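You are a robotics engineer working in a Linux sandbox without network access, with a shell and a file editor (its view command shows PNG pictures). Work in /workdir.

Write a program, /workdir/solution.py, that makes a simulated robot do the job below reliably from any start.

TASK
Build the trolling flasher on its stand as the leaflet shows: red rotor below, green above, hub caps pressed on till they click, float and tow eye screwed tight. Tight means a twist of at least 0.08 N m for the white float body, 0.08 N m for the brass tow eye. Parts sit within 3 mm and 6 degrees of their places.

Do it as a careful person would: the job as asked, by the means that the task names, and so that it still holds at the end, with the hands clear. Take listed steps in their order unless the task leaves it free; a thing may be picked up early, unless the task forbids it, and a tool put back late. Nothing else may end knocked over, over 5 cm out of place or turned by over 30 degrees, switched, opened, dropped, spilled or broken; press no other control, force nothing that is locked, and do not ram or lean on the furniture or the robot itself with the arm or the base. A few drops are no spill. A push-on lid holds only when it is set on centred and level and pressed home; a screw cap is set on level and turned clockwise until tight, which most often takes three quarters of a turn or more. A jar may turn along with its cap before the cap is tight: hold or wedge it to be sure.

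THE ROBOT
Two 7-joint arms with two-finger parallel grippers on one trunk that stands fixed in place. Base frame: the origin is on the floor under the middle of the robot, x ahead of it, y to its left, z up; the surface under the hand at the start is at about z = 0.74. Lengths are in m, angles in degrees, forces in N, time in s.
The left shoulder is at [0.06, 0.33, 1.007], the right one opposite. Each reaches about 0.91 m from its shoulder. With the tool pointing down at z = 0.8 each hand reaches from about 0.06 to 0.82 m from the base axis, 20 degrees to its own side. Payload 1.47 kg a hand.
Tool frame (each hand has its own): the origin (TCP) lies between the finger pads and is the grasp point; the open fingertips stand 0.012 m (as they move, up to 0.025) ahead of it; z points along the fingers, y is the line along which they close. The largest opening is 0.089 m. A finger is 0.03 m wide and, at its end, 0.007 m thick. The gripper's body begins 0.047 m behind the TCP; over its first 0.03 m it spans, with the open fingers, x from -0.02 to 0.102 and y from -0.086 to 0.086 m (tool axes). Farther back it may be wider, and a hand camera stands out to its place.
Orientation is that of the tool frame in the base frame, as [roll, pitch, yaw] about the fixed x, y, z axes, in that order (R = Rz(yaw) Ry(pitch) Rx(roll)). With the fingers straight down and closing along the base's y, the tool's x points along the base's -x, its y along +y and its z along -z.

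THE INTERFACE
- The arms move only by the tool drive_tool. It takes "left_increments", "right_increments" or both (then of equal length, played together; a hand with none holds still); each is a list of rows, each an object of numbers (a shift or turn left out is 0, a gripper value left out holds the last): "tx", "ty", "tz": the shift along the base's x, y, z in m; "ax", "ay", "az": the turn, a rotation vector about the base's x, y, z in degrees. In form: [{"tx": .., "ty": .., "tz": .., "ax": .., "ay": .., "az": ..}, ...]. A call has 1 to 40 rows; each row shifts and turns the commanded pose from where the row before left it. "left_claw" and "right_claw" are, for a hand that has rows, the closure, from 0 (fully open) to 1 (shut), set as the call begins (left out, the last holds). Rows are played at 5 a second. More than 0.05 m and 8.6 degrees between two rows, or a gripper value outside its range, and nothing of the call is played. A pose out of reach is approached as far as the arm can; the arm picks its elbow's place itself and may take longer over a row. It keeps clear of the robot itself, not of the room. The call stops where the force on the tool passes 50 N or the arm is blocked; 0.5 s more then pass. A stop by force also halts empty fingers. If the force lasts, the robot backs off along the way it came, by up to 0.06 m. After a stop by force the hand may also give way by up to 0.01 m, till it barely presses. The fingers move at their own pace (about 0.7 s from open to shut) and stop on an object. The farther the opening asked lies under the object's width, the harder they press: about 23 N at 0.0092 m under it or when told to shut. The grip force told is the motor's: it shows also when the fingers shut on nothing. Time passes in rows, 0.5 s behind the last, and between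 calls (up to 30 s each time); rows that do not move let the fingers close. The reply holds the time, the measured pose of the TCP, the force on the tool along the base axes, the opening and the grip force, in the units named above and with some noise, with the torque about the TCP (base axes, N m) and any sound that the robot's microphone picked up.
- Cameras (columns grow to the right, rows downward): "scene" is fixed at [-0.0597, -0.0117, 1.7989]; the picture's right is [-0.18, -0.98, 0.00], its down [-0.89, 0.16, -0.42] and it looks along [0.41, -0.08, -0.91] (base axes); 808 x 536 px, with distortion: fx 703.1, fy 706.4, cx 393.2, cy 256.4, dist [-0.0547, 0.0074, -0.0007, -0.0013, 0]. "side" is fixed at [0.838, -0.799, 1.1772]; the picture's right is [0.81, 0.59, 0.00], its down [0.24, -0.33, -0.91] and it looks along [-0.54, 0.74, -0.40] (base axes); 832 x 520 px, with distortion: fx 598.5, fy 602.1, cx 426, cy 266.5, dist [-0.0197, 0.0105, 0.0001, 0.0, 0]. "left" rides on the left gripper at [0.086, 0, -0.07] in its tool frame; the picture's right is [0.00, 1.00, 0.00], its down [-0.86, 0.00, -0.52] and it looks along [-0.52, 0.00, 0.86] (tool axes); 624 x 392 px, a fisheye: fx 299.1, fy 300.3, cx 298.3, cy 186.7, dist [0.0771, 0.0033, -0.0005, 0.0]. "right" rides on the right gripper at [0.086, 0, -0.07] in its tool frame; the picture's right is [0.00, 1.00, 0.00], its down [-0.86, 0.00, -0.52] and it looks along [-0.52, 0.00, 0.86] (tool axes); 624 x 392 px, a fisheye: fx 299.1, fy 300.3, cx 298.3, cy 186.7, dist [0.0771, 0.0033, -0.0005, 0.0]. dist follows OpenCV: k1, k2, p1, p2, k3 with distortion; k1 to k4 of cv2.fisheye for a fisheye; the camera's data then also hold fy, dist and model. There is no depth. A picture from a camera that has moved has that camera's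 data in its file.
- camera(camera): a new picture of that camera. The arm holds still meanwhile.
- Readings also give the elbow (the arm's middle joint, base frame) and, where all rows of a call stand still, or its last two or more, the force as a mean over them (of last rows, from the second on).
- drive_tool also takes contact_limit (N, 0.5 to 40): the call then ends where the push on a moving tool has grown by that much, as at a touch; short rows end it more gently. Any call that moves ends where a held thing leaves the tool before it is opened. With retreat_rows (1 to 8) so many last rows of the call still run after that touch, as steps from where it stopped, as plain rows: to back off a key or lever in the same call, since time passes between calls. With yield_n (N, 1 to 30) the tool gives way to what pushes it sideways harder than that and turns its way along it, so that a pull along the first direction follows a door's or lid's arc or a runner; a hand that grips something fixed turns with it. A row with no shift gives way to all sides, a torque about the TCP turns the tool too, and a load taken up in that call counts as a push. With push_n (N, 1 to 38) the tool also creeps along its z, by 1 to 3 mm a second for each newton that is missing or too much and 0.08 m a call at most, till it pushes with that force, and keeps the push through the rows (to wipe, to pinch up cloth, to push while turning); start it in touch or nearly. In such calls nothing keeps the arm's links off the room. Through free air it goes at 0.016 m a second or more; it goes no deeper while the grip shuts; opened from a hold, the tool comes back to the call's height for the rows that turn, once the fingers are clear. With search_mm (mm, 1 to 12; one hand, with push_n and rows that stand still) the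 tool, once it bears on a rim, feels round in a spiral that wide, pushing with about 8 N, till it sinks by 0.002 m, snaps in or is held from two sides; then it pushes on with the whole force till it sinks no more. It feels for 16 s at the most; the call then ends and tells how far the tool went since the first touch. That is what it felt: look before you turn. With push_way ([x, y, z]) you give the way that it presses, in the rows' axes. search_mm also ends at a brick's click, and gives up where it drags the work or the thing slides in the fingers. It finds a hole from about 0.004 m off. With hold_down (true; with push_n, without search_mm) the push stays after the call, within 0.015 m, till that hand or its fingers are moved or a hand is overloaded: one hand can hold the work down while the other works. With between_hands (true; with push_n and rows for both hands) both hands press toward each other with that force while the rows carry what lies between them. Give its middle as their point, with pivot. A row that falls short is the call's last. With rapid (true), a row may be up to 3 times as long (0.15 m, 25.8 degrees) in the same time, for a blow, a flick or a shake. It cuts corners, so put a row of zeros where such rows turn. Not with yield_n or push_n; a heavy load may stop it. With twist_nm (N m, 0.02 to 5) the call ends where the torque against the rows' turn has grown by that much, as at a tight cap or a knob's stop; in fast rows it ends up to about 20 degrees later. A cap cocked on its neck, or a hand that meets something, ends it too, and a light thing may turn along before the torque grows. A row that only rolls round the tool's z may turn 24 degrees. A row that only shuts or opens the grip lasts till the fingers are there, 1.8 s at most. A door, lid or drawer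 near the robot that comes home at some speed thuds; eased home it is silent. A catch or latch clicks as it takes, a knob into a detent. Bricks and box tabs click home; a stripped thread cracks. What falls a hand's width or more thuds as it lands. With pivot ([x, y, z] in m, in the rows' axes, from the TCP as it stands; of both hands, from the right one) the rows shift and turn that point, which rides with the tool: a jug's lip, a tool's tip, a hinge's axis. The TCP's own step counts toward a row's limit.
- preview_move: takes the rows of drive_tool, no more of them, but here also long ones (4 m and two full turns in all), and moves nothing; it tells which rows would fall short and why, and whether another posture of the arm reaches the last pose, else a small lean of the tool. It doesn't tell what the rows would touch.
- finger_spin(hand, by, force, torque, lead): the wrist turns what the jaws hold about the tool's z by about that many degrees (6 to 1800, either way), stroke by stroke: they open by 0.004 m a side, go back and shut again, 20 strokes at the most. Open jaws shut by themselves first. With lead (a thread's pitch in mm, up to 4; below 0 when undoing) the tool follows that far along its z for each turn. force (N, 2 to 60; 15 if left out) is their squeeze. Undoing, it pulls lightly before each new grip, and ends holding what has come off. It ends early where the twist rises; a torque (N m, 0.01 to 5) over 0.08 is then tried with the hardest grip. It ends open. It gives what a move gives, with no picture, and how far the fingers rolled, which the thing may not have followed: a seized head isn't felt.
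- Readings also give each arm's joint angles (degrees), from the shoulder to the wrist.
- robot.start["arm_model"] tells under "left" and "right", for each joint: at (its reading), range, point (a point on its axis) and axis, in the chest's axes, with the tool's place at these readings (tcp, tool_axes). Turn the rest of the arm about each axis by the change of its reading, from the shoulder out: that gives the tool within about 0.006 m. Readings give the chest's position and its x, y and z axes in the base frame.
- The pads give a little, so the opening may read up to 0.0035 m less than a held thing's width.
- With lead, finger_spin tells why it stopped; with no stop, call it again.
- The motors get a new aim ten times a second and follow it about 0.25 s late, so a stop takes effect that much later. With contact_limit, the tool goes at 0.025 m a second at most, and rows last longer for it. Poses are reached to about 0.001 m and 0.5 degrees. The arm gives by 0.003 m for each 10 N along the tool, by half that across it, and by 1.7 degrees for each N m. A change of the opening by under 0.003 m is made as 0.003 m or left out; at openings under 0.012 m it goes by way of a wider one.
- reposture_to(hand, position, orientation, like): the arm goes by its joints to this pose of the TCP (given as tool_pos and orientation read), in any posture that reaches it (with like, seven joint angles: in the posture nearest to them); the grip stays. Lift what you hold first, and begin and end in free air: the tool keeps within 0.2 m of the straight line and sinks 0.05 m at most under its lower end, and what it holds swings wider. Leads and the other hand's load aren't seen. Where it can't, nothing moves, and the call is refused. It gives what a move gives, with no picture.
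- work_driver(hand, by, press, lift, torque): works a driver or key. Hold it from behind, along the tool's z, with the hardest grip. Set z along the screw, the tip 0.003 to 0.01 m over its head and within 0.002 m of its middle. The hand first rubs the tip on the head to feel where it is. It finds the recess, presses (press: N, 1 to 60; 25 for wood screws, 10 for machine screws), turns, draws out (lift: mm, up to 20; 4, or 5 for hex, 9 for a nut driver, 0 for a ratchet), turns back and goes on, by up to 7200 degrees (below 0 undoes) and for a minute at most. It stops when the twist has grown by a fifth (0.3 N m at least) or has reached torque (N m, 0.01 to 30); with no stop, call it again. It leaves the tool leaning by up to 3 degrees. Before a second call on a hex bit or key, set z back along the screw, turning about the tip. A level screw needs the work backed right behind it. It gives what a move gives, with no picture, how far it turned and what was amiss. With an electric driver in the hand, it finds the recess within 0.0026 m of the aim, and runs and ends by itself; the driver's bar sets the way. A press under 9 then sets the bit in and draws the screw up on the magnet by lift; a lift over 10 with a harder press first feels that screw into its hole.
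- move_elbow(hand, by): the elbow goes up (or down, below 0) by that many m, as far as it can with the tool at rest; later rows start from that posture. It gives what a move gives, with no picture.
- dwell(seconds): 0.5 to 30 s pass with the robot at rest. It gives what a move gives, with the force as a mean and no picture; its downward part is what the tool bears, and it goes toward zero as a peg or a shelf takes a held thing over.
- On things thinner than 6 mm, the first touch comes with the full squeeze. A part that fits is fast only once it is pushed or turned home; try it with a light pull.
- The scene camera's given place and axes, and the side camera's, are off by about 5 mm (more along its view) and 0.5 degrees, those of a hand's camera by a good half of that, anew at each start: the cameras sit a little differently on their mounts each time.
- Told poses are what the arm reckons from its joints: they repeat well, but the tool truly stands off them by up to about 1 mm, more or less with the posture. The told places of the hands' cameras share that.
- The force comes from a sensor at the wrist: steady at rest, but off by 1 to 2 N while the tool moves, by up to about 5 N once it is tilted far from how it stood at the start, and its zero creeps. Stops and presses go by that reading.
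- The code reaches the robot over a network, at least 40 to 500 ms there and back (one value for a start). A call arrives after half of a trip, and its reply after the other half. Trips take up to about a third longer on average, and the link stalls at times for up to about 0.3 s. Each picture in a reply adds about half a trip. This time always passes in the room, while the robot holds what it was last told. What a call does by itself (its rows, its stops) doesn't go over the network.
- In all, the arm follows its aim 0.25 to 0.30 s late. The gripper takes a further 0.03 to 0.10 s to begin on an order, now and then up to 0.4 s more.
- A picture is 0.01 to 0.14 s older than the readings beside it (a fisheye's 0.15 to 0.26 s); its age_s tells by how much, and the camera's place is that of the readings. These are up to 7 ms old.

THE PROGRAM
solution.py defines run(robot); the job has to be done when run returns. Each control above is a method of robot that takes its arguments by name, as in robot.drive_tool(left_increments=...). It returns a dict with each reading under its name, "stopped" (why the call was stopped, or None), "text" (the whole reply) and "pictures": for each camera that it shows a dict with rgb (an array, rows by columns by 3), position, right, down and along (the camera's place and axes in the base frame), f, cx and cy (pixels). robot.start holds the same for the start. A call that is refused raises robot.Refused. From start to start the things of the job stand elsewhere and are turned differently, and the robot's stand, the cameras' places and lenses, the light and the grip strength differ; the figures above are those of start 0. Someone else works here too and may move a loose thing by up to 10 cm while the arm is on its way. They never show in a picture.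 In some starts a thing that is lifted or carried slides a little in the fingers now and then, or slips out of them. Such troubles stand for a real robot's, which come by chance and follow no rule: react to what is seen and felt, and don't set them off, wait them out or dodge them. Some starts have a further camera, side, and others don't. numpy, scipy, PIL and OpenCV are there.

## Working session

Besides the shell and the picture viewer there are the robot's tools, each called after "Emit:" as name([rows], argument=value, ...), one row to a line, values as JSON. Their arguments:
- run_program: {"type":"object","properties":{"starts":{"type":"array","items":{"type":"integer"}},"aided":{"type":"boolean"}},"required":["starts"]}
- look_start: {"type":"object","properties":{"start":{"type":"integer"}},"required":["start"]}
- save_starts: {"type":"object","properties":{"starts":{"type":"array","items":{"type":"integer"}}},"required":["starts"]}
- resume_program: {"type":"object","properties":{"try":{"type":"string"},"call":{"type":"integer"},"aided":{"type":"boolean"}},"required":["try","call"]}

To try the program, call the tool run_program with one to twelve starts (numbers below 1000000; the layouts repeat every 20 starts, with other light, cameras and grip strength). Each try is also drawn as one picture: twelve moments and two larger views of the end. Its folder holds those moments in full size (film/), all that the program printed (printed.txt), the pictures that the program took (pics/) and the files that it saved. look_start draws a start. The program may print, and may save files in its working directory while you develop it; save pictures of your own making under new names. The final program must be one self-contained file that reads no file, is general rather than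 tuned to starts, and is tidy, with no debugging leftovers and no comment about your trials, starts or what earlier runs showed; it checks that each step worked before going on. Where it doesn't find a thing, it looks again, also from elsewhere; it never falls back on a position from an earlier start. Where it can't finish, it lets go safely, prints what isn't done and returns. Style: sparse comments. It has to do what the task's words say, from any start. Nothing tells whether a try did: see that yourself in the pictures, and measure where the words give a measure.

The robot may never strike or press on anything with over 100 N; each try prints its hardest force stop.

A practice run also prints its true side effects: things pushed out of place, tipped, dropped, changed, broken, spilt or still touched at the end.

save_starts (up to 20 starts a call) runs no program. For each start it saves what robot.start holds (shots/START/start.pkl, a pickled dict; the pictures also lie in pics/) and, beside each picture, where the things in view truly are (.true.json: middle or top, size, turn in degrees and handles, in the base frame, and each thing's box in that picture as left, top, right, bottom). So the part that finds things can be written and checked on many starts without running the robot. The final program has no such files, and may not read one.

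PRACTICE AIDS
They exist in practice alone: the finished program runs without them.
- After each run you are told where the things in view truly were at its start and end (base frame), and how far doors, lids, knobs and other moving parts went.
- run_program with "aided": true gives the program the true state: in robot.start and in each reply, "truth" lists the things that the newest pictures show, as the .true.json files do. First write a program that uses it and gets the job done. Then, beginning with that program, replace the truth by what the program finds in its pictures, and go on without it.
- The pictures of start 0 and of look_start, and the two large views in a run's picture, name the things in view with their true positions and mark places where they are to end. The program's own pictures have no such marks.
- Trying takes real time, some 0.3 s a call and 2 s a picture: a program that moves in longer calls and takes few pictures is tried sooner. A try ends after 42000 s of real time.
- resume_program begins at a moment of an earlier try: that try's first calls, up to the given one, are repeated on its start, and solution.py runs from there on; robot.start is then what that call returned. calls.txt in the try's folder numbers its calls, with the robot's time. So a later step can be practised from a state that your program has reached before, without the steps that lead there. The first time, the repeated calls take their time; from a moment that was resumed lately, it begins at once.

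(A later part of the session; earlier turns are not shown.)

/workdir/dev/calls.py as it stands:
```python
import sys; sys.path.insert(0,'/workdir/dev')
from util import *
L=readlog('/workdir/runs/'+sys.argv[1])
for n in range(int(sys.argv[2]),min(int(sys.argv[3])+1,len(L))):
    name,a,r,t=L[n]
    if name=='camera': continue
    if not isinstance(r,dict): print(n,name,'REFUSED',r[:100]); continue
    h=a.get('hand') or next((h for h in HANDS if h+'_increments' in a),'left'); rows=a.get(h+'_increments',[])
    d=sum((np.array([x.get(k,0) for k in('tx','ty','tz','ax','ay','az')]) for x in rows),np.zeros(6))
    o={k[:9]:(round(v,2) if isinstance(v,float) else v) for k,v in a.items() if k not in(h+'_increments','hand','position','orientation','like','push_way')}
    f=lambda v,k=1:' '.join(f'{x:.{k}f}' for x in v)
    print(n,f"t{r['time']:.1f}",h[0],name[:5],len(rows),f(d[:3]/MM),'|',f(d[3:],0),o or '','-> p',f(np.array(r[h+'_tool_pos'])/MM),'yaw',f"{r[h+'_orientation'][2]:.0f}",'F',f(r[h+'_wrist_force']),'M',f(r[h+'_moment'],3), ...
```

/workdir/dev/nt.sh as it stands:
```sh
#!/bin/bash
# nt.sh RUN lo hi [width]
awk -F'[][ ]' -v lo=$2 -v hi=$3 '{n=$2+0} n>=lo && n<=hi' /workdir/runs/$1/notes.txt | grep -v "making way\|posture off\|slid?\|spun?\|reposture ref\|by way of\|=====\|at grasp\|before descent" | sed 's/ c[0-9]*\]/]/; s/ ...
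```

View /workdir/runs/014_start108/film.png

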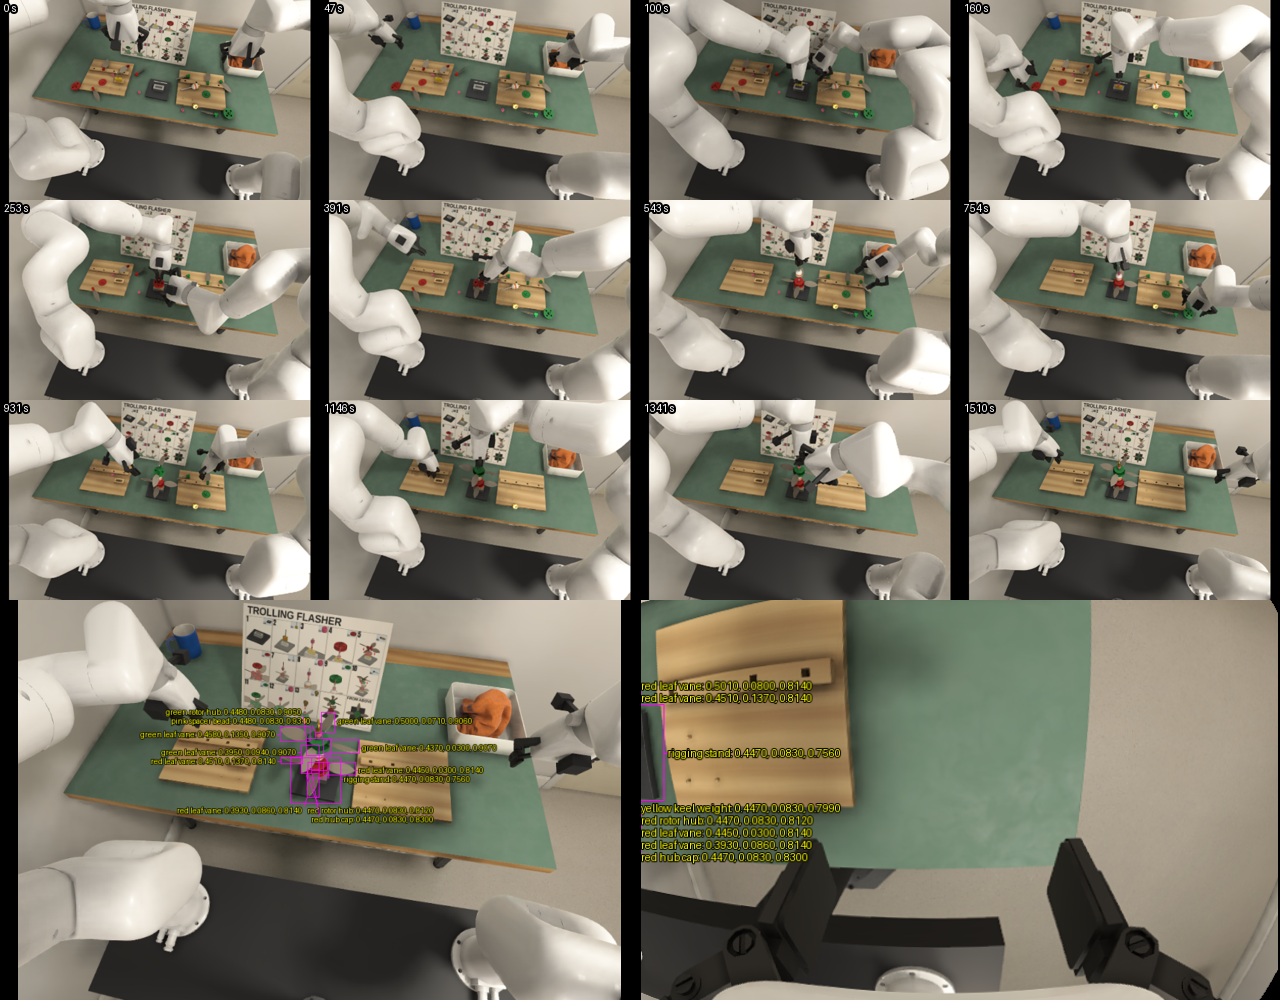

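```bash
cd /workdir && for r in 014_start101 014_start102 014_start108; do echo == $r; grep -E "SETBACK|freed|pressed|pulled|wrench|slid\?|refused|posture off|glide off|roundabout" runs/$r/notes.txt | cut -c1-150; done; cat tmp/all_plain.txt | cut -c1-130
```

```text
== 014_start101
[46 t82 c29] slid? ((634.68), (0.83), (0.70)) ((639.70), (0.84), (0.70)) (0.00, 1.75)
[192 t330 c48] posture off [ 18.3 1.7 23.1 124.8 -18.9 65.9 132.1] [ 41.3 1.38 -0.07 124.98 -18.5 65.76 131.56]
[206 t350 c53] SETBACK Lost the red cap is not where it was
[245 t421 c76] slid? ((503.82), (0.76), (0.65)) ((452.03), (0.81), (0.25)) (0.01, 9.49)
[251 t434 c76] freed 1.08 16.8
[252 t437 c76] pressed 22 [407.63 90.13 852.8 ] snap
[273 t470 c79] slid? ((301.84), (0.65), (0.65)) ((301.84), (0.65), (0.65)) (0.00, 0.55)
[285 t491 c80] slid? ((782.68), (0.85), (0.74)) ((782.68), (0.85), (0.74)) (0.00, 1.10)
[290 t504 c80] pulled 90.0 -2.8
[327 t612 c81] wrench left 0.48 [ 20.13 1.93 0.19 133.93 37.41 54.67 57.93] [ 25.9 19.28 0.58 107.91 14.08 79.88 23.22]
[426 t775 c97] glide off [-1.5 -0.6 -1.2] [-0.4 -0.5 -0.4]
[432 t782 c98] slid? ((692.92), (0.96), (0.57)) ((693.64), (0.95), (0.57)) (0.00, 1.81)
[491 t887 c110] slid? ((301.38), (0.81), (0.62)) ((304.25), (0.82), (0.62)) (0.00, 1.13)
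[497 t899 c111] reposture refused 0.25 [ 77.4 16.6 -3.9 147.7 36.8 -43.5 -101. ] [ 18.7 -19.19 -1.61 129.43 31.6 67.45 88.27]
[499 t902 c111] reposture refused 0.33 [ 58.7 7.7 1.1 142.7 38.2 -15.8 -56.4] [ 18.7 -19.19 -1.61 129.43 31.6 67.45 88.27]
[531 t955 c117] slid? ((412.05), (0.72), (0.56)) ((414.01), (0.72), (0.56)) (0.00, 0.70)
[537 t970 c117] freed 1.34 18.0
[538 t974 c117] pressed 22 [409.81 89.56 945.76] snap
[540 t976 c117] glide off [ 3.46 -1.42 -0.37] [-0.2 -0.3 0.1]
[560 t1014 c121] posture off [ -23.7 -66.3 14.4 139.8 -145. -61.7 29. ] [ 37.98 -87.77 6.44 162.13 -16.94 62.96 -91.75]
[563 t1015 c124] slid? ((225.92), (0.95), (0.53)) ((225.92), (0.95), (0.53)) (0.00, 0.31)
[585 t1057 c127] SETBACK Setback the eye had to be moved into the open
[613 t1104 c132] slid? ((109.32), (0.63), (0.59)) ((101.99), (0.63), (0.57)) (0.00, 1.95)
[618 t1118 c132] pulled 90.0 -3.5
== 014_start102
[67 t109 c34] slid? ((125.11), (0.93), (0.49)) ((126.13), (0.93), (0.49)) (0.00, 4.37)
[152 t232 c46] reposture refused 0.25 [ 4.8 16.7 0.8 150. 9.4 -26.7 -4.5] [ 10.07 17.93 1.8 93.28 41.45 73.57 -103.58]
[159 t243 c47] slid? ((679.07), (0.96), (0.57)) ((687.27), (0.96), (0.62)) (0.00, 0.89)
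[212 t323 c56] freed 1.18 16.9
[213 t328 c56] pressed 22 [573.69 39.12 852.4 ] snap
[228 t348 c58] reposture refused 0.25 [ 24. 20. -0.7 118.2 -6.1 45. 49. ] [ 3.07 18.78 1.57 113.48 40.81 75.27 -136.05]
[236 t361 c59] slid? ((686.33), (0.86), (0.66)) ((686.33), (0.86), (0.66)) (0.00, 0.35)
[242 t371 c59] reposture refused 0.25 [ 23.1 7. 3.8 139. -76.2 -23.3 50.1] [29.66 23.66 -0. 86.17 -0. 70.16 44.38]
[249 t384 c60] slid? ((621.44), (0.77), (0.66)) ((621.44), (0.77), (0.66)) (0.00, 1.42)
[254 t396 c61] pulled 90.0 -3.0
[291 t494 c61] wrench right 0.49 [23.21 45.99 2.77 68.13 26.76 78.06 62.14] [ 28.06 23.95 3.6 109.12 39.26 30.43 104.93]
[323 t547 c66] slid? ((196.09), (0.88), (0.53)) ((196.09), (0.88), (0.53)) (0.00, 4.17)
[428 t703 c80] reposture refused 0.25 [ 21.6 13.8 16.2 133.6 -44.5 -22.2 154.2] [ 32.76 2.82 -0.1 113.13 -8.98 45.41 24.27]
[430 t705 c80] reposture refused 0.33 [ 18.3 11.9 17. 126.4 -49.1 -4.2 133.7] [ 32.76 2.82 -0.1 113.13 -8.98 45.41 24.27]
[504 t824 c99] freed 0.84 17.6
[505 t828 c99] pressed 22 [575.27 38.73 946.14] snap
[525 t857 c108] slid? ((187.75), (0.88), (0.48)) ((200.56), (0.90), (0.53)) (0.00, 14.28)
[556 t910 c112] roundabout left 4
[557 t912 c112] reposture refused 0.25 [ 24.6 21.4 9.4 128.5 -58.7 -18.8 -55.5] [ 37.17 -44.65 1.23 141.73 -25.71 13.88 -30.07]
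[559 t915 c112] reposture refused 0.33 [ 29.5 4.6 6.1 132.1 -49.4 -10.4 -49.7] [ 37.17 -44.65 1.23 141.73 -25.71 13.88 -30.07]
[569 t929 c116] slid? ((231.61), (0.74), (0.70)) ((231.61), (0.74), (0.70)) (0.00, 1.79)
[574 t944 c116] pulled 90.0 -3.7
== 014_start108
[31 t74 c28] posture off [-12. -1.1 15.2 139.9 1.3 40. -27.5] [ 3.31 -0.85 -0. 139.68 0.8 40.15 -27.32]
[45 t100 c30] slid? ((781.18), (0.87), (0.72)) ((781.18), (0.87), (0.72)) (0.00, 0.55)
[69 t145 c34] slid? ((113.03), (0.90), (0.56)) ((113.21), (0.90), (0.54)) (0.00, 2.05)
[146 t296 c44] reposture refused 0.25 [ 44.5 6.7 -2.7 135.2 86.2 -41.3 71.9] [ -12.69 20.21 1.41 124.51 35.18 75.09 -103.93]
[148 t300 c44] reposture refused 0.33 [ 34.4 9.7 -6.6 134.2 66.5 -11.5 35.2] [ -12.69 20.21 1.41 124.51 35.18 75.09 -103.93]
[246 t493 c58] pressed 22 [451.65 82.93 852.94] snap
[248 t496 c58] glide off [ 2.66 -0.74 0.09] [ 0.6 0.2 -0.2]
[267 t526 c61] slid? ((687.60), (0.86), (0.64)) ((705.35), (0.87), (0.65)) (0.00, 0.06)
[277 t545 c63] slid? ((684.71), (0.80), (0.65)) ((718.88), (0.82), (0.66)) (0.00, 2.33)
[282 t560 c63] pulled 90.0 -2.7
[319 t671 c64] wrench left 0.45 [ 18.03 11.19 0.97 121.73 33.76 59.99 55.1 ] [25.65 28. 0.64 94.61 10.98 85.46 19.35]
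[349 t732 c70] slid? ((160.02), (0.98), (0.56)) ((161.07), (0.98), (0.56)) (0.00, 12.96)
[398 t834 c78] slid? ((314.88), (0.80), (0.63)) ((314.88), (0.80), (0.63)) (0.00, 1.74)
[404 t848 c78] reposture refused 0.25 [ 51. 22.8 1.2 147.5 15.4 -42.4 -84. ] [ 25.12 25.87 0.51 76.68 10.63 105.45 21.6 ]
[413 t862 c79] slid? ((628.01), (0.96), (0.56)) ((264.22), (0.81), (0.19)) (0.00, 10.49)
[439 t910 c84] slid? ((431.42), (0.77), (0.71)) ((360.09), (0.90), (0.31)) (0.00, 11.40)
[462 t950 c87] slid? ((615.63), (0.91), (0.59)) ((615.63), (0.91), (0.59)) (0.00, 1.42)
[485 t994 c89] SETBACK Setback the green vane had to be moved into the open
[492 t1010 c92] roundabout right 3
[541 t1100 c97] slid? ((584.08), (0.94), (0.57)) ((588.97), (0.94), (0.58)) (0.00, 0.88)
[547 t1115 c97] freed 1.36 18.0
[548 t1120 c98] pressed 22 [450.05 85.12 945.5 ] snap
[550 t1123 c98] glide off [ 2.4 1.64 -0.4 ] [-0.1 -0.5 0.3]
[590 t1207 c109] reposture refused 0.25 [ 27. 6.3 4.3 138.6 11.5 41.9 129.4] [ -5.53 14.21 1.03 117.61 45.35 91.73 -141.97]
[592 t1211 c109] reposture refused 0.33 [ 17.4 8.5 5.1 133.2 19.6 54.5 61.9] [ -5.53 14.21 1.03 117.61 45.35 91.73 -141.97]
[598 t1223 c109] slid? ((295.14), (0.84), (0.56)) ((295.14), (0.84), (0.56)) (0.00, 6.98)
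[603 t1233 c109] reposture refused 0.25 [ 36.1 8.8 10.8 141.3 -20. -25.5 -16.6] [ 32.29 -3.34 0. 112.5 -0. 70.84 43.97]
[611 t1246 c114] slid? ((86.01), (0.58), (0.54)) ((102.62), (0.59), (0.60)) (0.00, 1.79)
[616 t1265 c114] pulled 90.0 0.0
[621 t1279 c114] pulled 90.0 0.0
[626 t1293 c114] pulled 90.0 -0.1
[631 t1307 c114] pulled 90.0 0.2
[636 t1321 c114] pulled 90.0 -3.6
[654 t1371 c115] SETBACK Lost the fingers missed the part to be turned
[682 t1420 c121] posture off [-13.3 2.2 21.7 114.5 38. 82.8 -13.1] [ 7.85 2.3 0.18 114.25 38.5 83.34 -13.74]
[685 t1423 c127] wrench left 0.0 [ 32.4 -2.11 0. 117.24 -0. 64.87 119.79] [ 32.42 -2.09 0. 117.22 -0. 64.87 -60.2 ]
start 0 The flasher is built.
  sim 904 calls 575 pics 137 twists [np.float64(0.12), np.float64(0.13)] cpu 93
start 1   HIT 66 left rows -0.9
  HIT 66 left rows -3.0
  HIT 66 left rows -5.1
  HIT 67 left rows -3.6
The flasher is built.
  sim 938 calls 609 pics 140 twists [np.float64(0.14), np.float64(0.15)] cpu 88
[536 t789 c77] SETBACK Setback the eye had to be moved into the open
start 2 The flasher is built.
  sim 912 calls 580 pics 137 twists [np.float64(0.12), np.float64(0.16)] cpu 91
start 3 The flasher is built.
  sim 957 calls 614 pics 142 twists [np.float64(0.11), np.float64(0.13)] cpu 107
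[377 t571 c70] SETBACK Blocked the right hand has no free way
[385 t582 c73] SETBACK Blocked the right hand has no free way
[530 t784 c100] SETBACK Setback the eye had to be moved into the open
start 4 The flasher is built.
  sim 986 calls 617 pics 139 twists [np.float64(0.19), np.float64(0.13)] cpu 91
start 5 Not done: eye (the eye had to be moved into the open)
  sim 1040 calls 685 pics 164 twists [np.float64(0.14)] cpu 174
[460 t697 c76] SETBACK Setback the green vane had to be moved into the open
[564 t852 c99] SETBACK Setback the eye had to be moved into the open
[579 t873 c108] SETBACK Setback the eye had to be moved into the open
[594 t895 c118] SETBACK Setback the eye had to be moved into the open
[609 t917 c128] SETBACK Setback the eye had to be moved into the open
[624 t941 c138] SETBACK Setback the eye had to be moved into the open
[639 t965 c147] SETBACK Setback the eye had to be moved into the open
[654 t989 c156] SETBACK Setback the eye had to be moved into the open
[669 t1010 c166] SETBACK Setback the eye had to be moved into the open
[684 t1036 c175] SETBACK Setback the eye had to be moved into the open
start 6 The flasher is built.
  sim 949 calls 616 pics 139 twists [np.float64(0.14), np.float64(0.13)] cpu 98
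start 7   HIT 162 left rows -1.5
  HIT 166 left rows -779.7
  HIT 167 left rows -779.7
  HIT 168 left rows -772.0
  HIT 168 left rows -764.1
The flasher is built.
  sim 935 calls 594 pics 145 twists [np.float64(0.17), np.float64(0.13)] cpu 99
[169 t246 c30] SETBACK Setback the red vane had to be moved into the open
[175 t258 c33] SETBACK Lost the red vane is not where it was
[191 t286 c37] SETBACK Setback the red vane had to be moved into the open
start 8 The flasher is built.
  sim 957 calls 608 pics 144 twists [np.float64(0.14), np.float64(0.13)] cpu 97
[450 t681 c75] SETBACK Setback the green vane had to be moved into the open
start 9 The flasher is built.
  sim 867 calls 559 pics 135 twists [np.float64(0.12), np.float64(0.13)] cpu 89
start 10 The flasher is built.
  sim 808 calls 532 pics 129 twists [np.float64(0.15), np.float64(0.13)] cpu 86
start 11 The flasher is built.
  sim 882 calls 557 pics 136 twists [np.float64(0.14), np.float64(0.13)] cpu 98
[482 t721 c87] SETBACK Setback the eye had to be moved into the open
start 12   HIT 65 left rows -2.7
  HIT 66 left rows -1.2
The flasher is built.
  sim 920 calls 594 pics 144 twists [np.float64(0.14), np.float64(0.15)] cpu 92
[447 t671 c69] SETBACK Setback the green vane had to be moved into the open
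start 13   HIT 133 left rows -1.2
The flasher is built.
  sim 903 calls 595 pics 143 twists [np.float64(0.12), np.float64(0.13)] cpu 91
[155 t202 c27] SETBACK Setback the red vane had to be moved into the open
[524 t761 c86] SETBACK Setback the eye had to be moved into the open
start 14 The flasher is built.
  sim 984 calls 634 pics 154 twists [np.float64(0.15), np.float64(0.13)] cpu 101
[140 t194 c26] SETBACK Setback the red vane had to be moved into the open
[188 t260 c34] SETBACK Setback the red vane had to be moved into the open
[485 t726 c80] SETBACK Setback the green vane had to be moved into the open
start 15 The flasher is built.
  sim 867 calls 564 pics 133 twists [np.float64(0.14), np.float64(0.13)] cpu 83
start 16 The flasher is built.
  sim 873 calls 549 pics 133 twists [np.float64(0.12), np.float64(0.13)] cpu 78
start 17 The flasher is built.
  sim 905 calls 588 pics 141 twists [np.float64(0.14), np.float64(0.13)] cpu 91
[153 t209 c26] SETBACK Setback the red vane had to be moved into the open
[516 t756 c84] SETBACK Setback the eye had to be moved into the open
start 18 The flasher is built.
  sim 904 calls 581 pics 138 twists [np.float64(0.12), np.float64(0.13)] cpu 92
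[509 t755 c81] SETBACK Setback the eye had to be moved into the open
start 19 The flasher is built.
  sim 984 calls 639 pics 154 twists [np.float64(0.17), np.float64(0.15)] cpu 111
[422 t629 c78] SETBACK Setback the green vane had to be moved into the open
[441 t656 c83] SETBACK Setback the green vane had to be moved into the open
[486 t719 c90] SETBACK Setback the green vane had to be moved into the open
```

```bash
cd /workdir && dev/nt.sh 014_start108 598 720 190; ls runs/014_start108 | grep -E "show_0(59|6|7)"
```

```text
[598 t1223] grip right [-0.59 0.7 1.17] [4.55 5.24 0.78] judge 0.85 0.57 opening 13.2
[601 t1230] shut 4.0 of 4.0 [1.1 0.3 0.7] 26.1
[611 t1246] sight [0.2 0.21 0.54] [-0.65 0.3 0.5 ] apart [-0.08 0.23 -0.1 ] 0.96 0.55
[611 t1246] grip left [1.75 0.45 1.36] [-0.3 -1.69 -0.54] judge 0.6 0.6 opening 4.0
[613 t1257] stopped left stopped in row 8 : touch
[613 t1257] down [-0.41 0.65 4.69] [-0.2 0.5 1.1]
[616 t1265] pulled 90.0 0.0
[618 t1272] stopped left stopped in row 9 : touch
[618 t1272] down [ 0.12 -0.33 4.3 ] [-0.1 0.2 1. ]
[621 t1279] pulled 90.0 0.0
[623 t1285] stopped left stopped in row 8 : touch
[623 t1285] down [-1.46 1.97 6.69] [-0.2 0.4 0.9]
[626 t1293] pulled 90.0 -0.1
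[628 t1299] stopped left stopped in row 9 : touch
[628 t1299] down [-2.58 -0.2 6.72] [-0.3 0.5 1.1]
[631 t1307] pulled 90.0 0.2
[633 t1313] stopped left stopped in row 10 : touch
[633 t1313] down [1.12 0.74 5.98] [-0.3 0.8 1. ]
[636 t1321] pulled 90.0 -3.6
[641 t1336] stroke 5.5 90.0 0.01 [-0.1 -0.2 3.5] 4.0 [448.51 89.13 995.25]
[645 t1349] stroke 5.0 90.0 0.02 [-0.2 -0.1 3.5] 4.0 [448.61 88.03 994.95]
[649 t1361] stroke 4.5 90.0 0.02 [-0.4 -0.1 3.3] 4.0 [449.41 88.23 995.55]
[654 t1371] SETBACK Lost the fingers missed the part to be turned
[681 t1411] survey [0.45 0.08] 86.7 []
[685 t1423] sight [-0.13 -1.07 1.65] [ 0.69 -0.35 -0.09] apart [ 0.17 1.03 -0.08] 0.95 0.61
[685 t1423] on tower eye [ 0.97 -1. 1.64] [-0.78 -0.84 0.8 ] 0.86 0.45
[685 t1423] wrench left 0.0 [ 32.4 -2.11 0. 117.24 -0. 64.87 119.79] [ 32.42 -2.09 0. 117.22 -0. 64.87 -60.2 ]
[688 t1435] last look [ 0.51 0.17 -0.17] 4.1 0.81 0.58
[691 t1443] shut 4.0 of 4 [-0.2 0.3 1. ] 25.3
[693 t1451] stroke 5 90.0 0.03 [0. 0.9 3.4] 4.0 [448.84 83.19 978.44]
[697 t1464] stroke 4.5 90.0 0.01 [-0.3 0.7 3.5] 4.0 [448.84 83.49 978.14]
[701 t1477] stroke 4.0 90.0 0.01 [-0.1 0.7 3.6] 4.0 [448.14 83.39 978.34]
[705 t1490] stroke 3.5 90.0 0.01 [-0.2 0.7 3.6] 4.0 [448.74 82.69 978.84]
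[709 t1499] stopped left stopped in row 10 : the torque grew by the amount asked [-0.7 0.3 2.1] [-0.03 -0.01 -0.11]
[709 t1499] stroke 3.0 -26.6 -0.11 [-0.7 0.3 2.1] 4.0 [449.94 83.79 978.44]
[710 t1501] stroke 3.0 -21.6 0.12 [-0.9 1. 4.8] 4.0 [450.54 83.19 978.24]
[711 t1503] stroke 3.0 -16.6 0.14 [-1.1 0.7 4.7] 4.0 [450.54 83.39 978.24]
show_0598_079_hand_over.jpg
show_0611_080_aim_eye.jpg
show_0685_081_placed_eye.jpg
show_0688_082_last_look.jpg
```

```bash
cd /workdir && python - <<'EOF'
import cv2, numpy as np
ims=[cv2.imread('runs/014_start108/'+n) for n in ('show_0598_079_hand_over.jpg','show_0611_080_aim_eye.jpg','show_0685_081_placed_eye.jpg')]
ims=[cv2.resize(i,(900,int(i.shape[0]*900/i.shape[1]))) for i in ims]
cv2.imwrite('tmp/m.jpg',np.vstack(ims))
EOF
python dev/calls.py 014_start108 645 656; grep -E "^\[(59[0-9]|60[0-9]|61[0-3]) " runs/014_start108/notes.txt | cut -c1-200
```

```text
645 t1349.0 l drive 25 -1.5 7.3 -1.6 | -1 -2 -180 {'twist_nm': 0.07} -> p 448.0 87.4 995.4 yaw -79 F -0.2 -0.1 3.5 M -0.010 0.000 0.020 o 4.0 
646 t1350.4 l drive 1 0.0 0.0 0.0 | 0 0 0 {'left_claw': 0.57} -> p 447.9 87.4 994.5 yaw -78 F -0.2 0.3 0.8 M -0.030 0.000 0.010 o 38.0 
647 t1353.7 l drive 11 1.6 -6.6 1.9 | 1 2 180 {'rapid': True} -> p 449.6 81.6 996.0 yaw 101 F -0.2 -0.1 0.5 M 0.000 -0.010 0.000 o 38.0 
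648 t1355.3 l drive 1 0.0 0.0 0.0 | 0 0 0 {'left_claw': 1.0} -> p 449.6 81.6 996.0 yaw 101 F -0.2 0.0 0.7 M -0.030 0.020 0.010 o 4.0 
649 t1361.4 l drive 25 -1.5 7.3 -1.6 | -1 -2 -180 {'twist_nm': 0.07} -> p 448.8 87.6 996.0 yaw -79 F -0.4 -0.1 3.3 M -0.020 0.030 0.020 o 4.0 
650 t1362.8 l drive 1 0.0 0.0 0.0 | 0 0 0 {'left_claw': 0.57} -> p 448.6 88.7 994.8 yaw -79 F -0.1 0.4 0.6 M -0.050 0.010 0.000 o 38.0 
651 t1366.3 l drive 12 0.9 -7.9 1.6 | 1 2 180 {'rapid': True} -> p 449.7 80.9 997.2 yaw 101 F -0.3 0.2 0.5 M -0.040 -0.020 0.000 o 38.0 
652 t1368.1 l drive 1 0.0 0.0 0.0 | 0 0 0 {'left_claw': 1.0} -> p 449.8 80.4 998.2 yaw 101 F -0.1 0.0 3.4 M -0.010 0.010 0.000 o 0.0 
653 t1369.8 l drive 1 0.0 0.0 0.0 | 0 0 0 {'left_claw': 0.57} -> p 449.5 80.4 997.0 yaw 102 F 0.0 0.1 0.7 M -0.030 0.010 0.000 o 38.0 
654 t1371.2 l drive 2 0.2 0.4 35.0 | 0 0 0  -> p 450.2 80.9 1031.3 yaw 102 F -0.1 0.4 0.6 M -0.060 -0.010 0.000 o 38.0 
655 t1372.9 l drive 1 0.0 0.0 0.0 | 0 0 0 {'left_claw': 0.0} -> p 450.1 80.7 1031.5 yaw 101 F -0.1 0.3 0.6 M -0.050 0.000 0.000 o 88.8 
656 t1374.3 l drive 2 0.4 -0.5 30.1 | 0 0 -0  -> p 449.7 80.9 1061.8 yaw 102 F 0.1 0.0 0.9 M 0.010 0.030 0.010 o 88.8 
[590 t1207 c109] reposture refused 0.25 [ 27. 6.3 4.3 138.6 11.5 41.9 129.4] [ -5.53 14.21 1.03 117.61 45.35 91.73 -141.97]
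[592 t1211 c109] reposture refused 0.33 [ 17.4 8.5 5.1 133.2 19.6 54.5 61.9] [ -5.53 14.21 1.03 117.61 45.35 91.73 -141.97]
[598 t1223 c109] slid? ((295.14), (0.84), (0.56)) ((295.14), (0.84), (0.56)) (0.00, 6.98)
[598 t1223 c109] grip right [-0.59 0.7 1.17] [4.55 5.24 0.78] judge 0.85 0.57 opening 13.2
[600 t1229 c109] at grasp [-0.26 0.07 -0.24] [0.4 0.1 0.9] gape 4.5
[601 t1230 c109] shut 4.0 of 4.0 [1.1 0.3 0.7] 26.1
[603 t1233 c109] ======== step 17 eye ['left']
[603 t1233 c109] reposture refused 0.25 [ 36.1 8.8 10.8 141.3 -20. -25.5 -16.6] [ 32.29 -3.34 0. 112.5 -0. 70.84 43.97]
[611 t1246 c113] spun? ((5346.83), (0.95), (0.54)) ((2406.55), (0.76), (0.27)) [ -0.58 0.1 -11.88]
[611 t1246 c113] sight [0.2 0.21 0.54] [-0.65 0.3 0.5 ] apart [-0.08 0.23 -0.1 ] 0.96 0.55
[611 t1246 c114] slid? ((86.01), (0.58), (0.54)) ((102.62), (0.59), (0.60)) (0.00, 1.79)
[611 t1246 c114] grip left [1.75 0.45 1.36] [-0.3 -1.69 -0.54] judge 0.6 0.6 opening 4.0
[612 t1255 c114] before descent [ 0.6 0.07 10.19] entry 6.5 lean 1.3 0.2
[613 t1257 c114] stopped left stopped in row 8 (left hand): the force on the tool changed by as much as was asked; the commanded pose now lies on the row's line, as far along as th [-0.2 0.5 1.1] [-0.
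[613 t1257 c114] down [-0.41 0.65 4.69] [-0.2 0.5 1.1]
```

View /workdir/tmp/m.jpg

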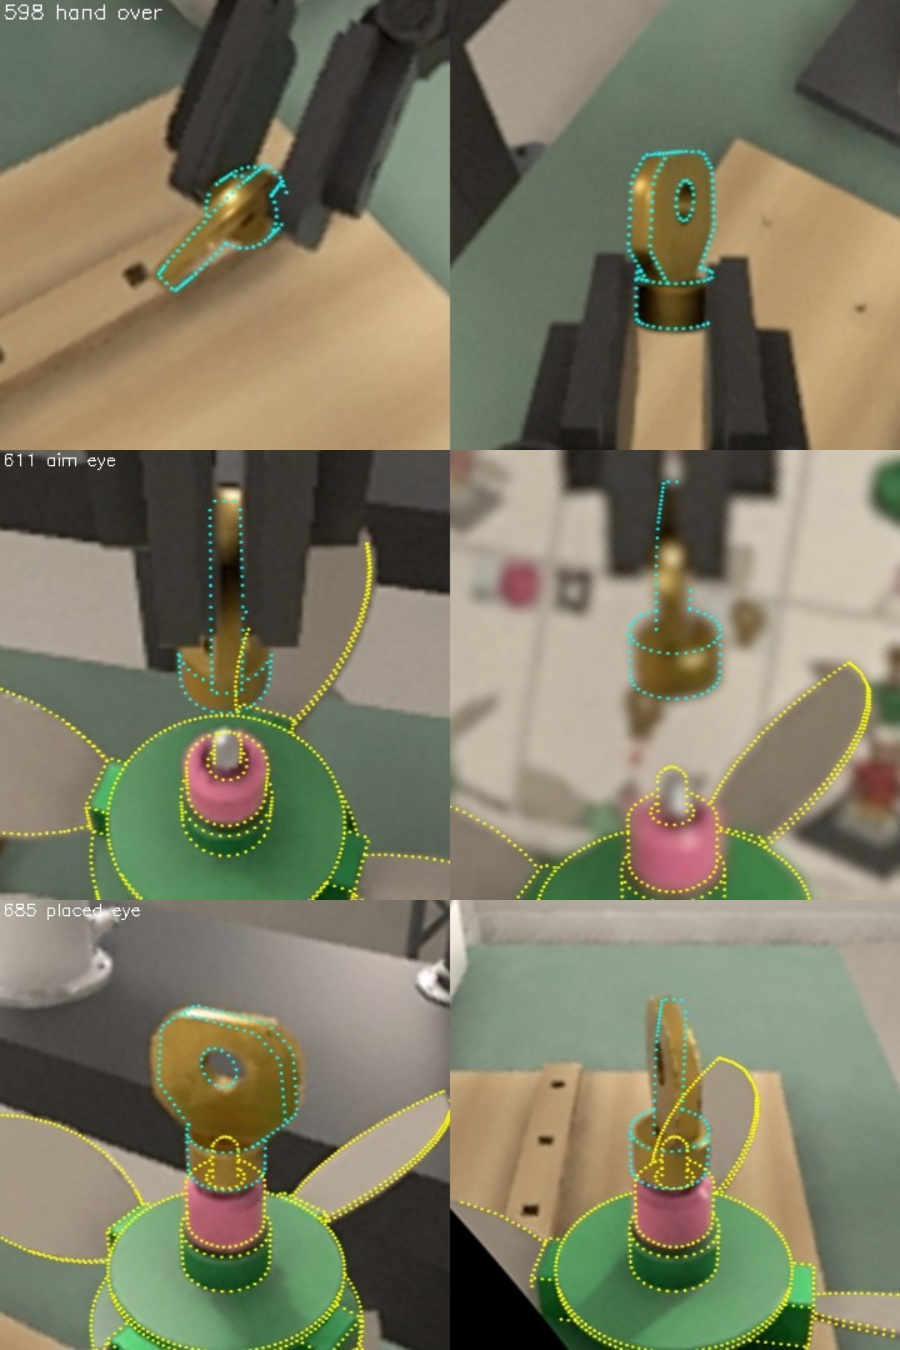

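```bash
cd /workdir && for r in 013_start5 013_start8 014_start101 014_start102 014_start108; do echo == $r; awk '/step 17/{f=1} f' runs/$r/notes.txt | grep -E "plan|hand over|grip |down|pulled|before|examined|SETBACK|stroke (5.5|2)" | cut -c1-150 | head -24; done
```

```text
== 013_start5
[670 t1129 c137] examined eye flat 681.68 moved [-0.55 0.11 0.33] tilt 102.78 102.8 0.93 0.55
[670 t1129 c138] plan 6.81 left width 26.0 q 2.4 lean 12.8 pass model
[680 t1152 c138] SETBACK Lost the fingers missed the eye
[713 t1197 c145] examined eye free 472.3 moved [2.24 2.82 1.26] tilt 67.17 70.02 0.88 0.66
[713 t1197 c148] no plan
[713 t1197 c149] plan 0.7 right width 4.0 q 0.69 lean 4.98 move model
[723 t1221 c149] put down [ 0.43 -0.27 0.75] up [0. 0. 1.] drop 1.0 [-0.41 0.32 0.03]
[725 t1223 c149] SETBACK Setback the eye had to be moved into the open
[731 t1231 c151] examined eye flat 552.71 moved [-0.01 0.44 -0.69] tilt 0.11 0.07 0.94 0.4
[731 t1231 c152] plan 0.4 right width 4.0 q 0.4 lean 0.07 set model
[742 t1250 c153] grip right [-0.1 -0.35 0.43] [ 0.46 -0.54 -0.18] judge 0.78 0.6 opening 4.1
[743 t1253 c153] before descent [-0.66 0.03 11.12] entry 6.5 lean 0.61 -0.2
[744 t1255 c153] down [-0.9 -0.14 7.32] [0.3 0.4 0.4]
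[747 t1262 c153] pulled 90.0 -0.3
[749 t1268 c153] down [ 0.05 -1.12 7.31] [-0.1 0.2 0.5]
[752 t1274 c153] pulled 90.0 -0.4
[754 t1280 c154] down [0.18 0.63 4.62] [0.4 0.4 0.2]
[757 t1287 c154] pulled 90.0 -4.2
[762 t1306 c154] stroke 5.5 90.0 0.01 [0.6 0.3 3. ] 4.1 [513.83 -2.1 992.17]
[786 t1395 c155] stroke 2.5 90.0 0.02 [0.4 0. 2.6] 4.1 [514.03 -2. 993.27]
[790 t1405 c155] stroke 2.0 -17.5 -0.06 [0.1 0.7 0.8] 4.1 [516.13 -1.8 992.77]
[791 t1406 c155] stroke 2.0 -12.5 0.11 [0.3 1.4 4. ] 4.1 [517.03 -2.2 992.77]
[792 t1408 c155] stroke 2.0 -7.5 0.14 [0.3 0.9 4. ] 4.1 [516.83 -2.6 992.77]
== 013_start8
[839 t1445 c199] examined eye free 518.0 moved [-1.83 -1.11 3.29] tilt 124.9 122.68 0.92 0.49
[839 t1445 c200] plan 5.93 right width 14.0 q 2.11 lean 18.97 pass model
[846 t1458 c200] hand over 0.84 width 4.0 q 0.4 at [ 0.43 -0.16 0.87]
[853 t1470 c201] grip right [-0.13 -0.12 3.12] [-0.29 -1.6 1.17] judge 0.76 0.64 opening 13.2
[868 t1492 c204] grip left [-0.45 -0.35 0.05] [ 0.41 -0.37 0.82] judge 0.72 0.72 opening 3.9
[869 t1498 c205] before descent [-0. 0.4 10.56] entry 6.5 lean 0.2 -1.3
[870 t1500 c205] down [ 0.83 -0. 4.27] [ 1.1 -0.2 -0.7]
[873 t1506 c205] pulled 90.0 -3.7
[878 t1520 c205] stroke 5.5 90.0 0.0 [0.6 0. 1.9] 3.9 [448.65 82.22 992.26]
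== 014_start101
[575 t1034 c126] examined eye free 524.37 moved [-2.19 -0.69 1.6 ] tilt 82.81 77.71 0.94 0.37
[575 t1034 c127] no plan
[575 t1034 c127] plan 3.3 right width 29.7 q 2.7 lean 13.42 move model
[583 t1055 c127] put down [ 0.33 -0.19 0.76] up [-0.71 -0.71 -0. ] drop 1.0 [0.16 0.17 1.37]
[585 t1057 c127] SETBACK Setback the eye had to be moved into the open
[590 t1063 c129] examined eye flat 683.73 moved [-1.9 4.06 -7.97] tilt 90.2 102.73 0.97 0.54
[590 t1063 c129] plan 4.84 right width 14.0 q 2.37 lean 12.73 pass model
[596 t1074 c130] hand over 0.4 width 4.0 q 0.4 at [ 0.32 -0.15 0.81]
[602 t1084 c130] grip right [ 0.54 -0.13 -1.07] [0.24 0.52 0.15] judge 0.89 0.62 opening 14.0
[613 t1104 c132] grip left [-0.98 0.3 -1.25] [ 1.4 1. -0.6] judge 0.64 0.6 opening 4.0
[614 t1108 c132] before descent [-0.08 -0.53 10.71] entry 6.5 lean 2.22 0.1
[615 t1110 c132] down [ 0.33 -0.47 5.02] [-0.1 0.1 -0.1]
[618 t1118 c132] pulled 90.0 -3.5
[623 t1131 c132] stroke 5.5 90.0 0.0 [0.7 1. 3. ] 4.0 [406.54 89.23 991.96]
[647 t1214 c133] stroke 2.5 90.0 0.04 [-0.2 1.3 2.7] 4.0 [406.84 89.23 992.06]
[651 t1224 c133] stroke 2.0 -14.49 -0.08 [0.3 1.3 1.2] 4.0 [407.74 91.93 991.86]
[652 t1226 c133] stroke 2.0 -9.49 0.11 [0.7 0.9 3.4] 4.0 [407.84 91.53 991.86]
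[653 t1227 c133] stroke 2.0 -4.49 0.14 [-0.5 1.2 3.6] 4.4 [408.24 91.13 991.76]
== 014_start102
[537 t877 c110] examined eye flat 616.52 moved [ 0.28 -0.84 0.12] tilt 102.74 102.59 0.96 0.48
[537 t877 c110] plan 4.85 right width 14.0 q 2.26 lean 12.59 pass model
[543 t888 c111] hand over 0.4 width 4.0 q 0.4 at [ 0.47 -0.13 0.81]
[550 t899 c111] grip right [ 0.37 -0.29 -0.03] [-0.58 0.67 0.33] judge 0.91 0.63 opening 14.0
[569 t929 c116] grip left [-0.75 -0.25 -0.35] [ 0.55 1.7 -0.16] judge 0.74 0.71 opening 4.0
[570 t935 c116] before descent [ 0.15 0.32 10.56] entry 6.5 lean 1.0 -0.1
[571 t937 c116] down [-0.18 0.48 4.16] [0. 0.1 0.6]
[574 t944 c116] pulled 90.0 -3.7
[579 t956 c116] stroke 5.5 90.0 0.01 [-0.2 -0.1 2.7] 4.0 [572.94 35.24 991.37]
[603 t1032 c117] stroke 2.5 90.0 0.0 [ 0.6 -0.4 2.2] 4.0 [572.94 35.04 991.47]
[607 t1040 c117] stroke 2.0 -13.01 -0.11 [-0.5 -0.1 0.5] 4.0 [573.94 36.94 991.97]
[608 t1041 c117] stroke 2.0 -8.01 0.11 [-0.5 0.6 4.1] 4.0 [573.54 36.24 991.87]
[609 t1043 c117] stroke 2.0 -3.01 0.14 [-0.7 0. 4. ] 4.0 [573.74 35.84 991.87]
== 014_start108
[582 t1185 c108] examined eye free 358.16 moved [-2. -1.2 -0.88] tilt 134.88 117.5 0.92 0.39
[582 t1185 c108] plan 5.9 right width 14.0 q 2.02 lean 4.08 pass model
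[589 t1205 c109] hand over 0.84 width 4.0 q 0.4 at [ 0.43 -0.17 0.92]
[598 t1223 c109] grip right [-0.59 0.7 1.17] [4.55 5.24 0.78] judge 0.85 0.57 opening 13.2
[611 t1246 c114] grip left [1.75 0.45 1.36] [-0.3 -1.69 -0.54] judge 0.6 0.6 opening 4.0
[612 t1255 c114] before descent [ 0.6 0.07 10.19] entry 6.5 lean 1.3 0.2
[613 t1257 c114] down [-0.41 0.65 4.69] [-0.2 0.5 1.1]
[616 t1265 c114] pulled 90.0 0.0
[618 t1272 c114] down [ 0.12 -0.33 4.3 ] [-0.1 0.2 1. ]
[621 t1279 c114] pulled 90.0 0.0
[623 t1285 c114] down [-1.46 1.97 6.69] [-0.2 0.4 0.9]
[626 t1293 c114] pulled 90.0 -0.1
[628 t1299 c114] down [-2.58 -0.2 6.72] [-0.3 0.5 1.1]
[631 t1307 c114] pulled 90.0 0.2
[633 t1313 c114] down [1.12 0.74 5.98] [-0.3 0.8 1. ]
[636 t1321 c114] pulled 90.0 -3.6
[641 t1336 c115] stroke 5.5 90.0 0.01 [-0.1 -0.2 3.5] 4.0 [448.51 89.13 995.25]
[654 t1371 c115] SETBACK Lost the fingers missed the part to be turned
```

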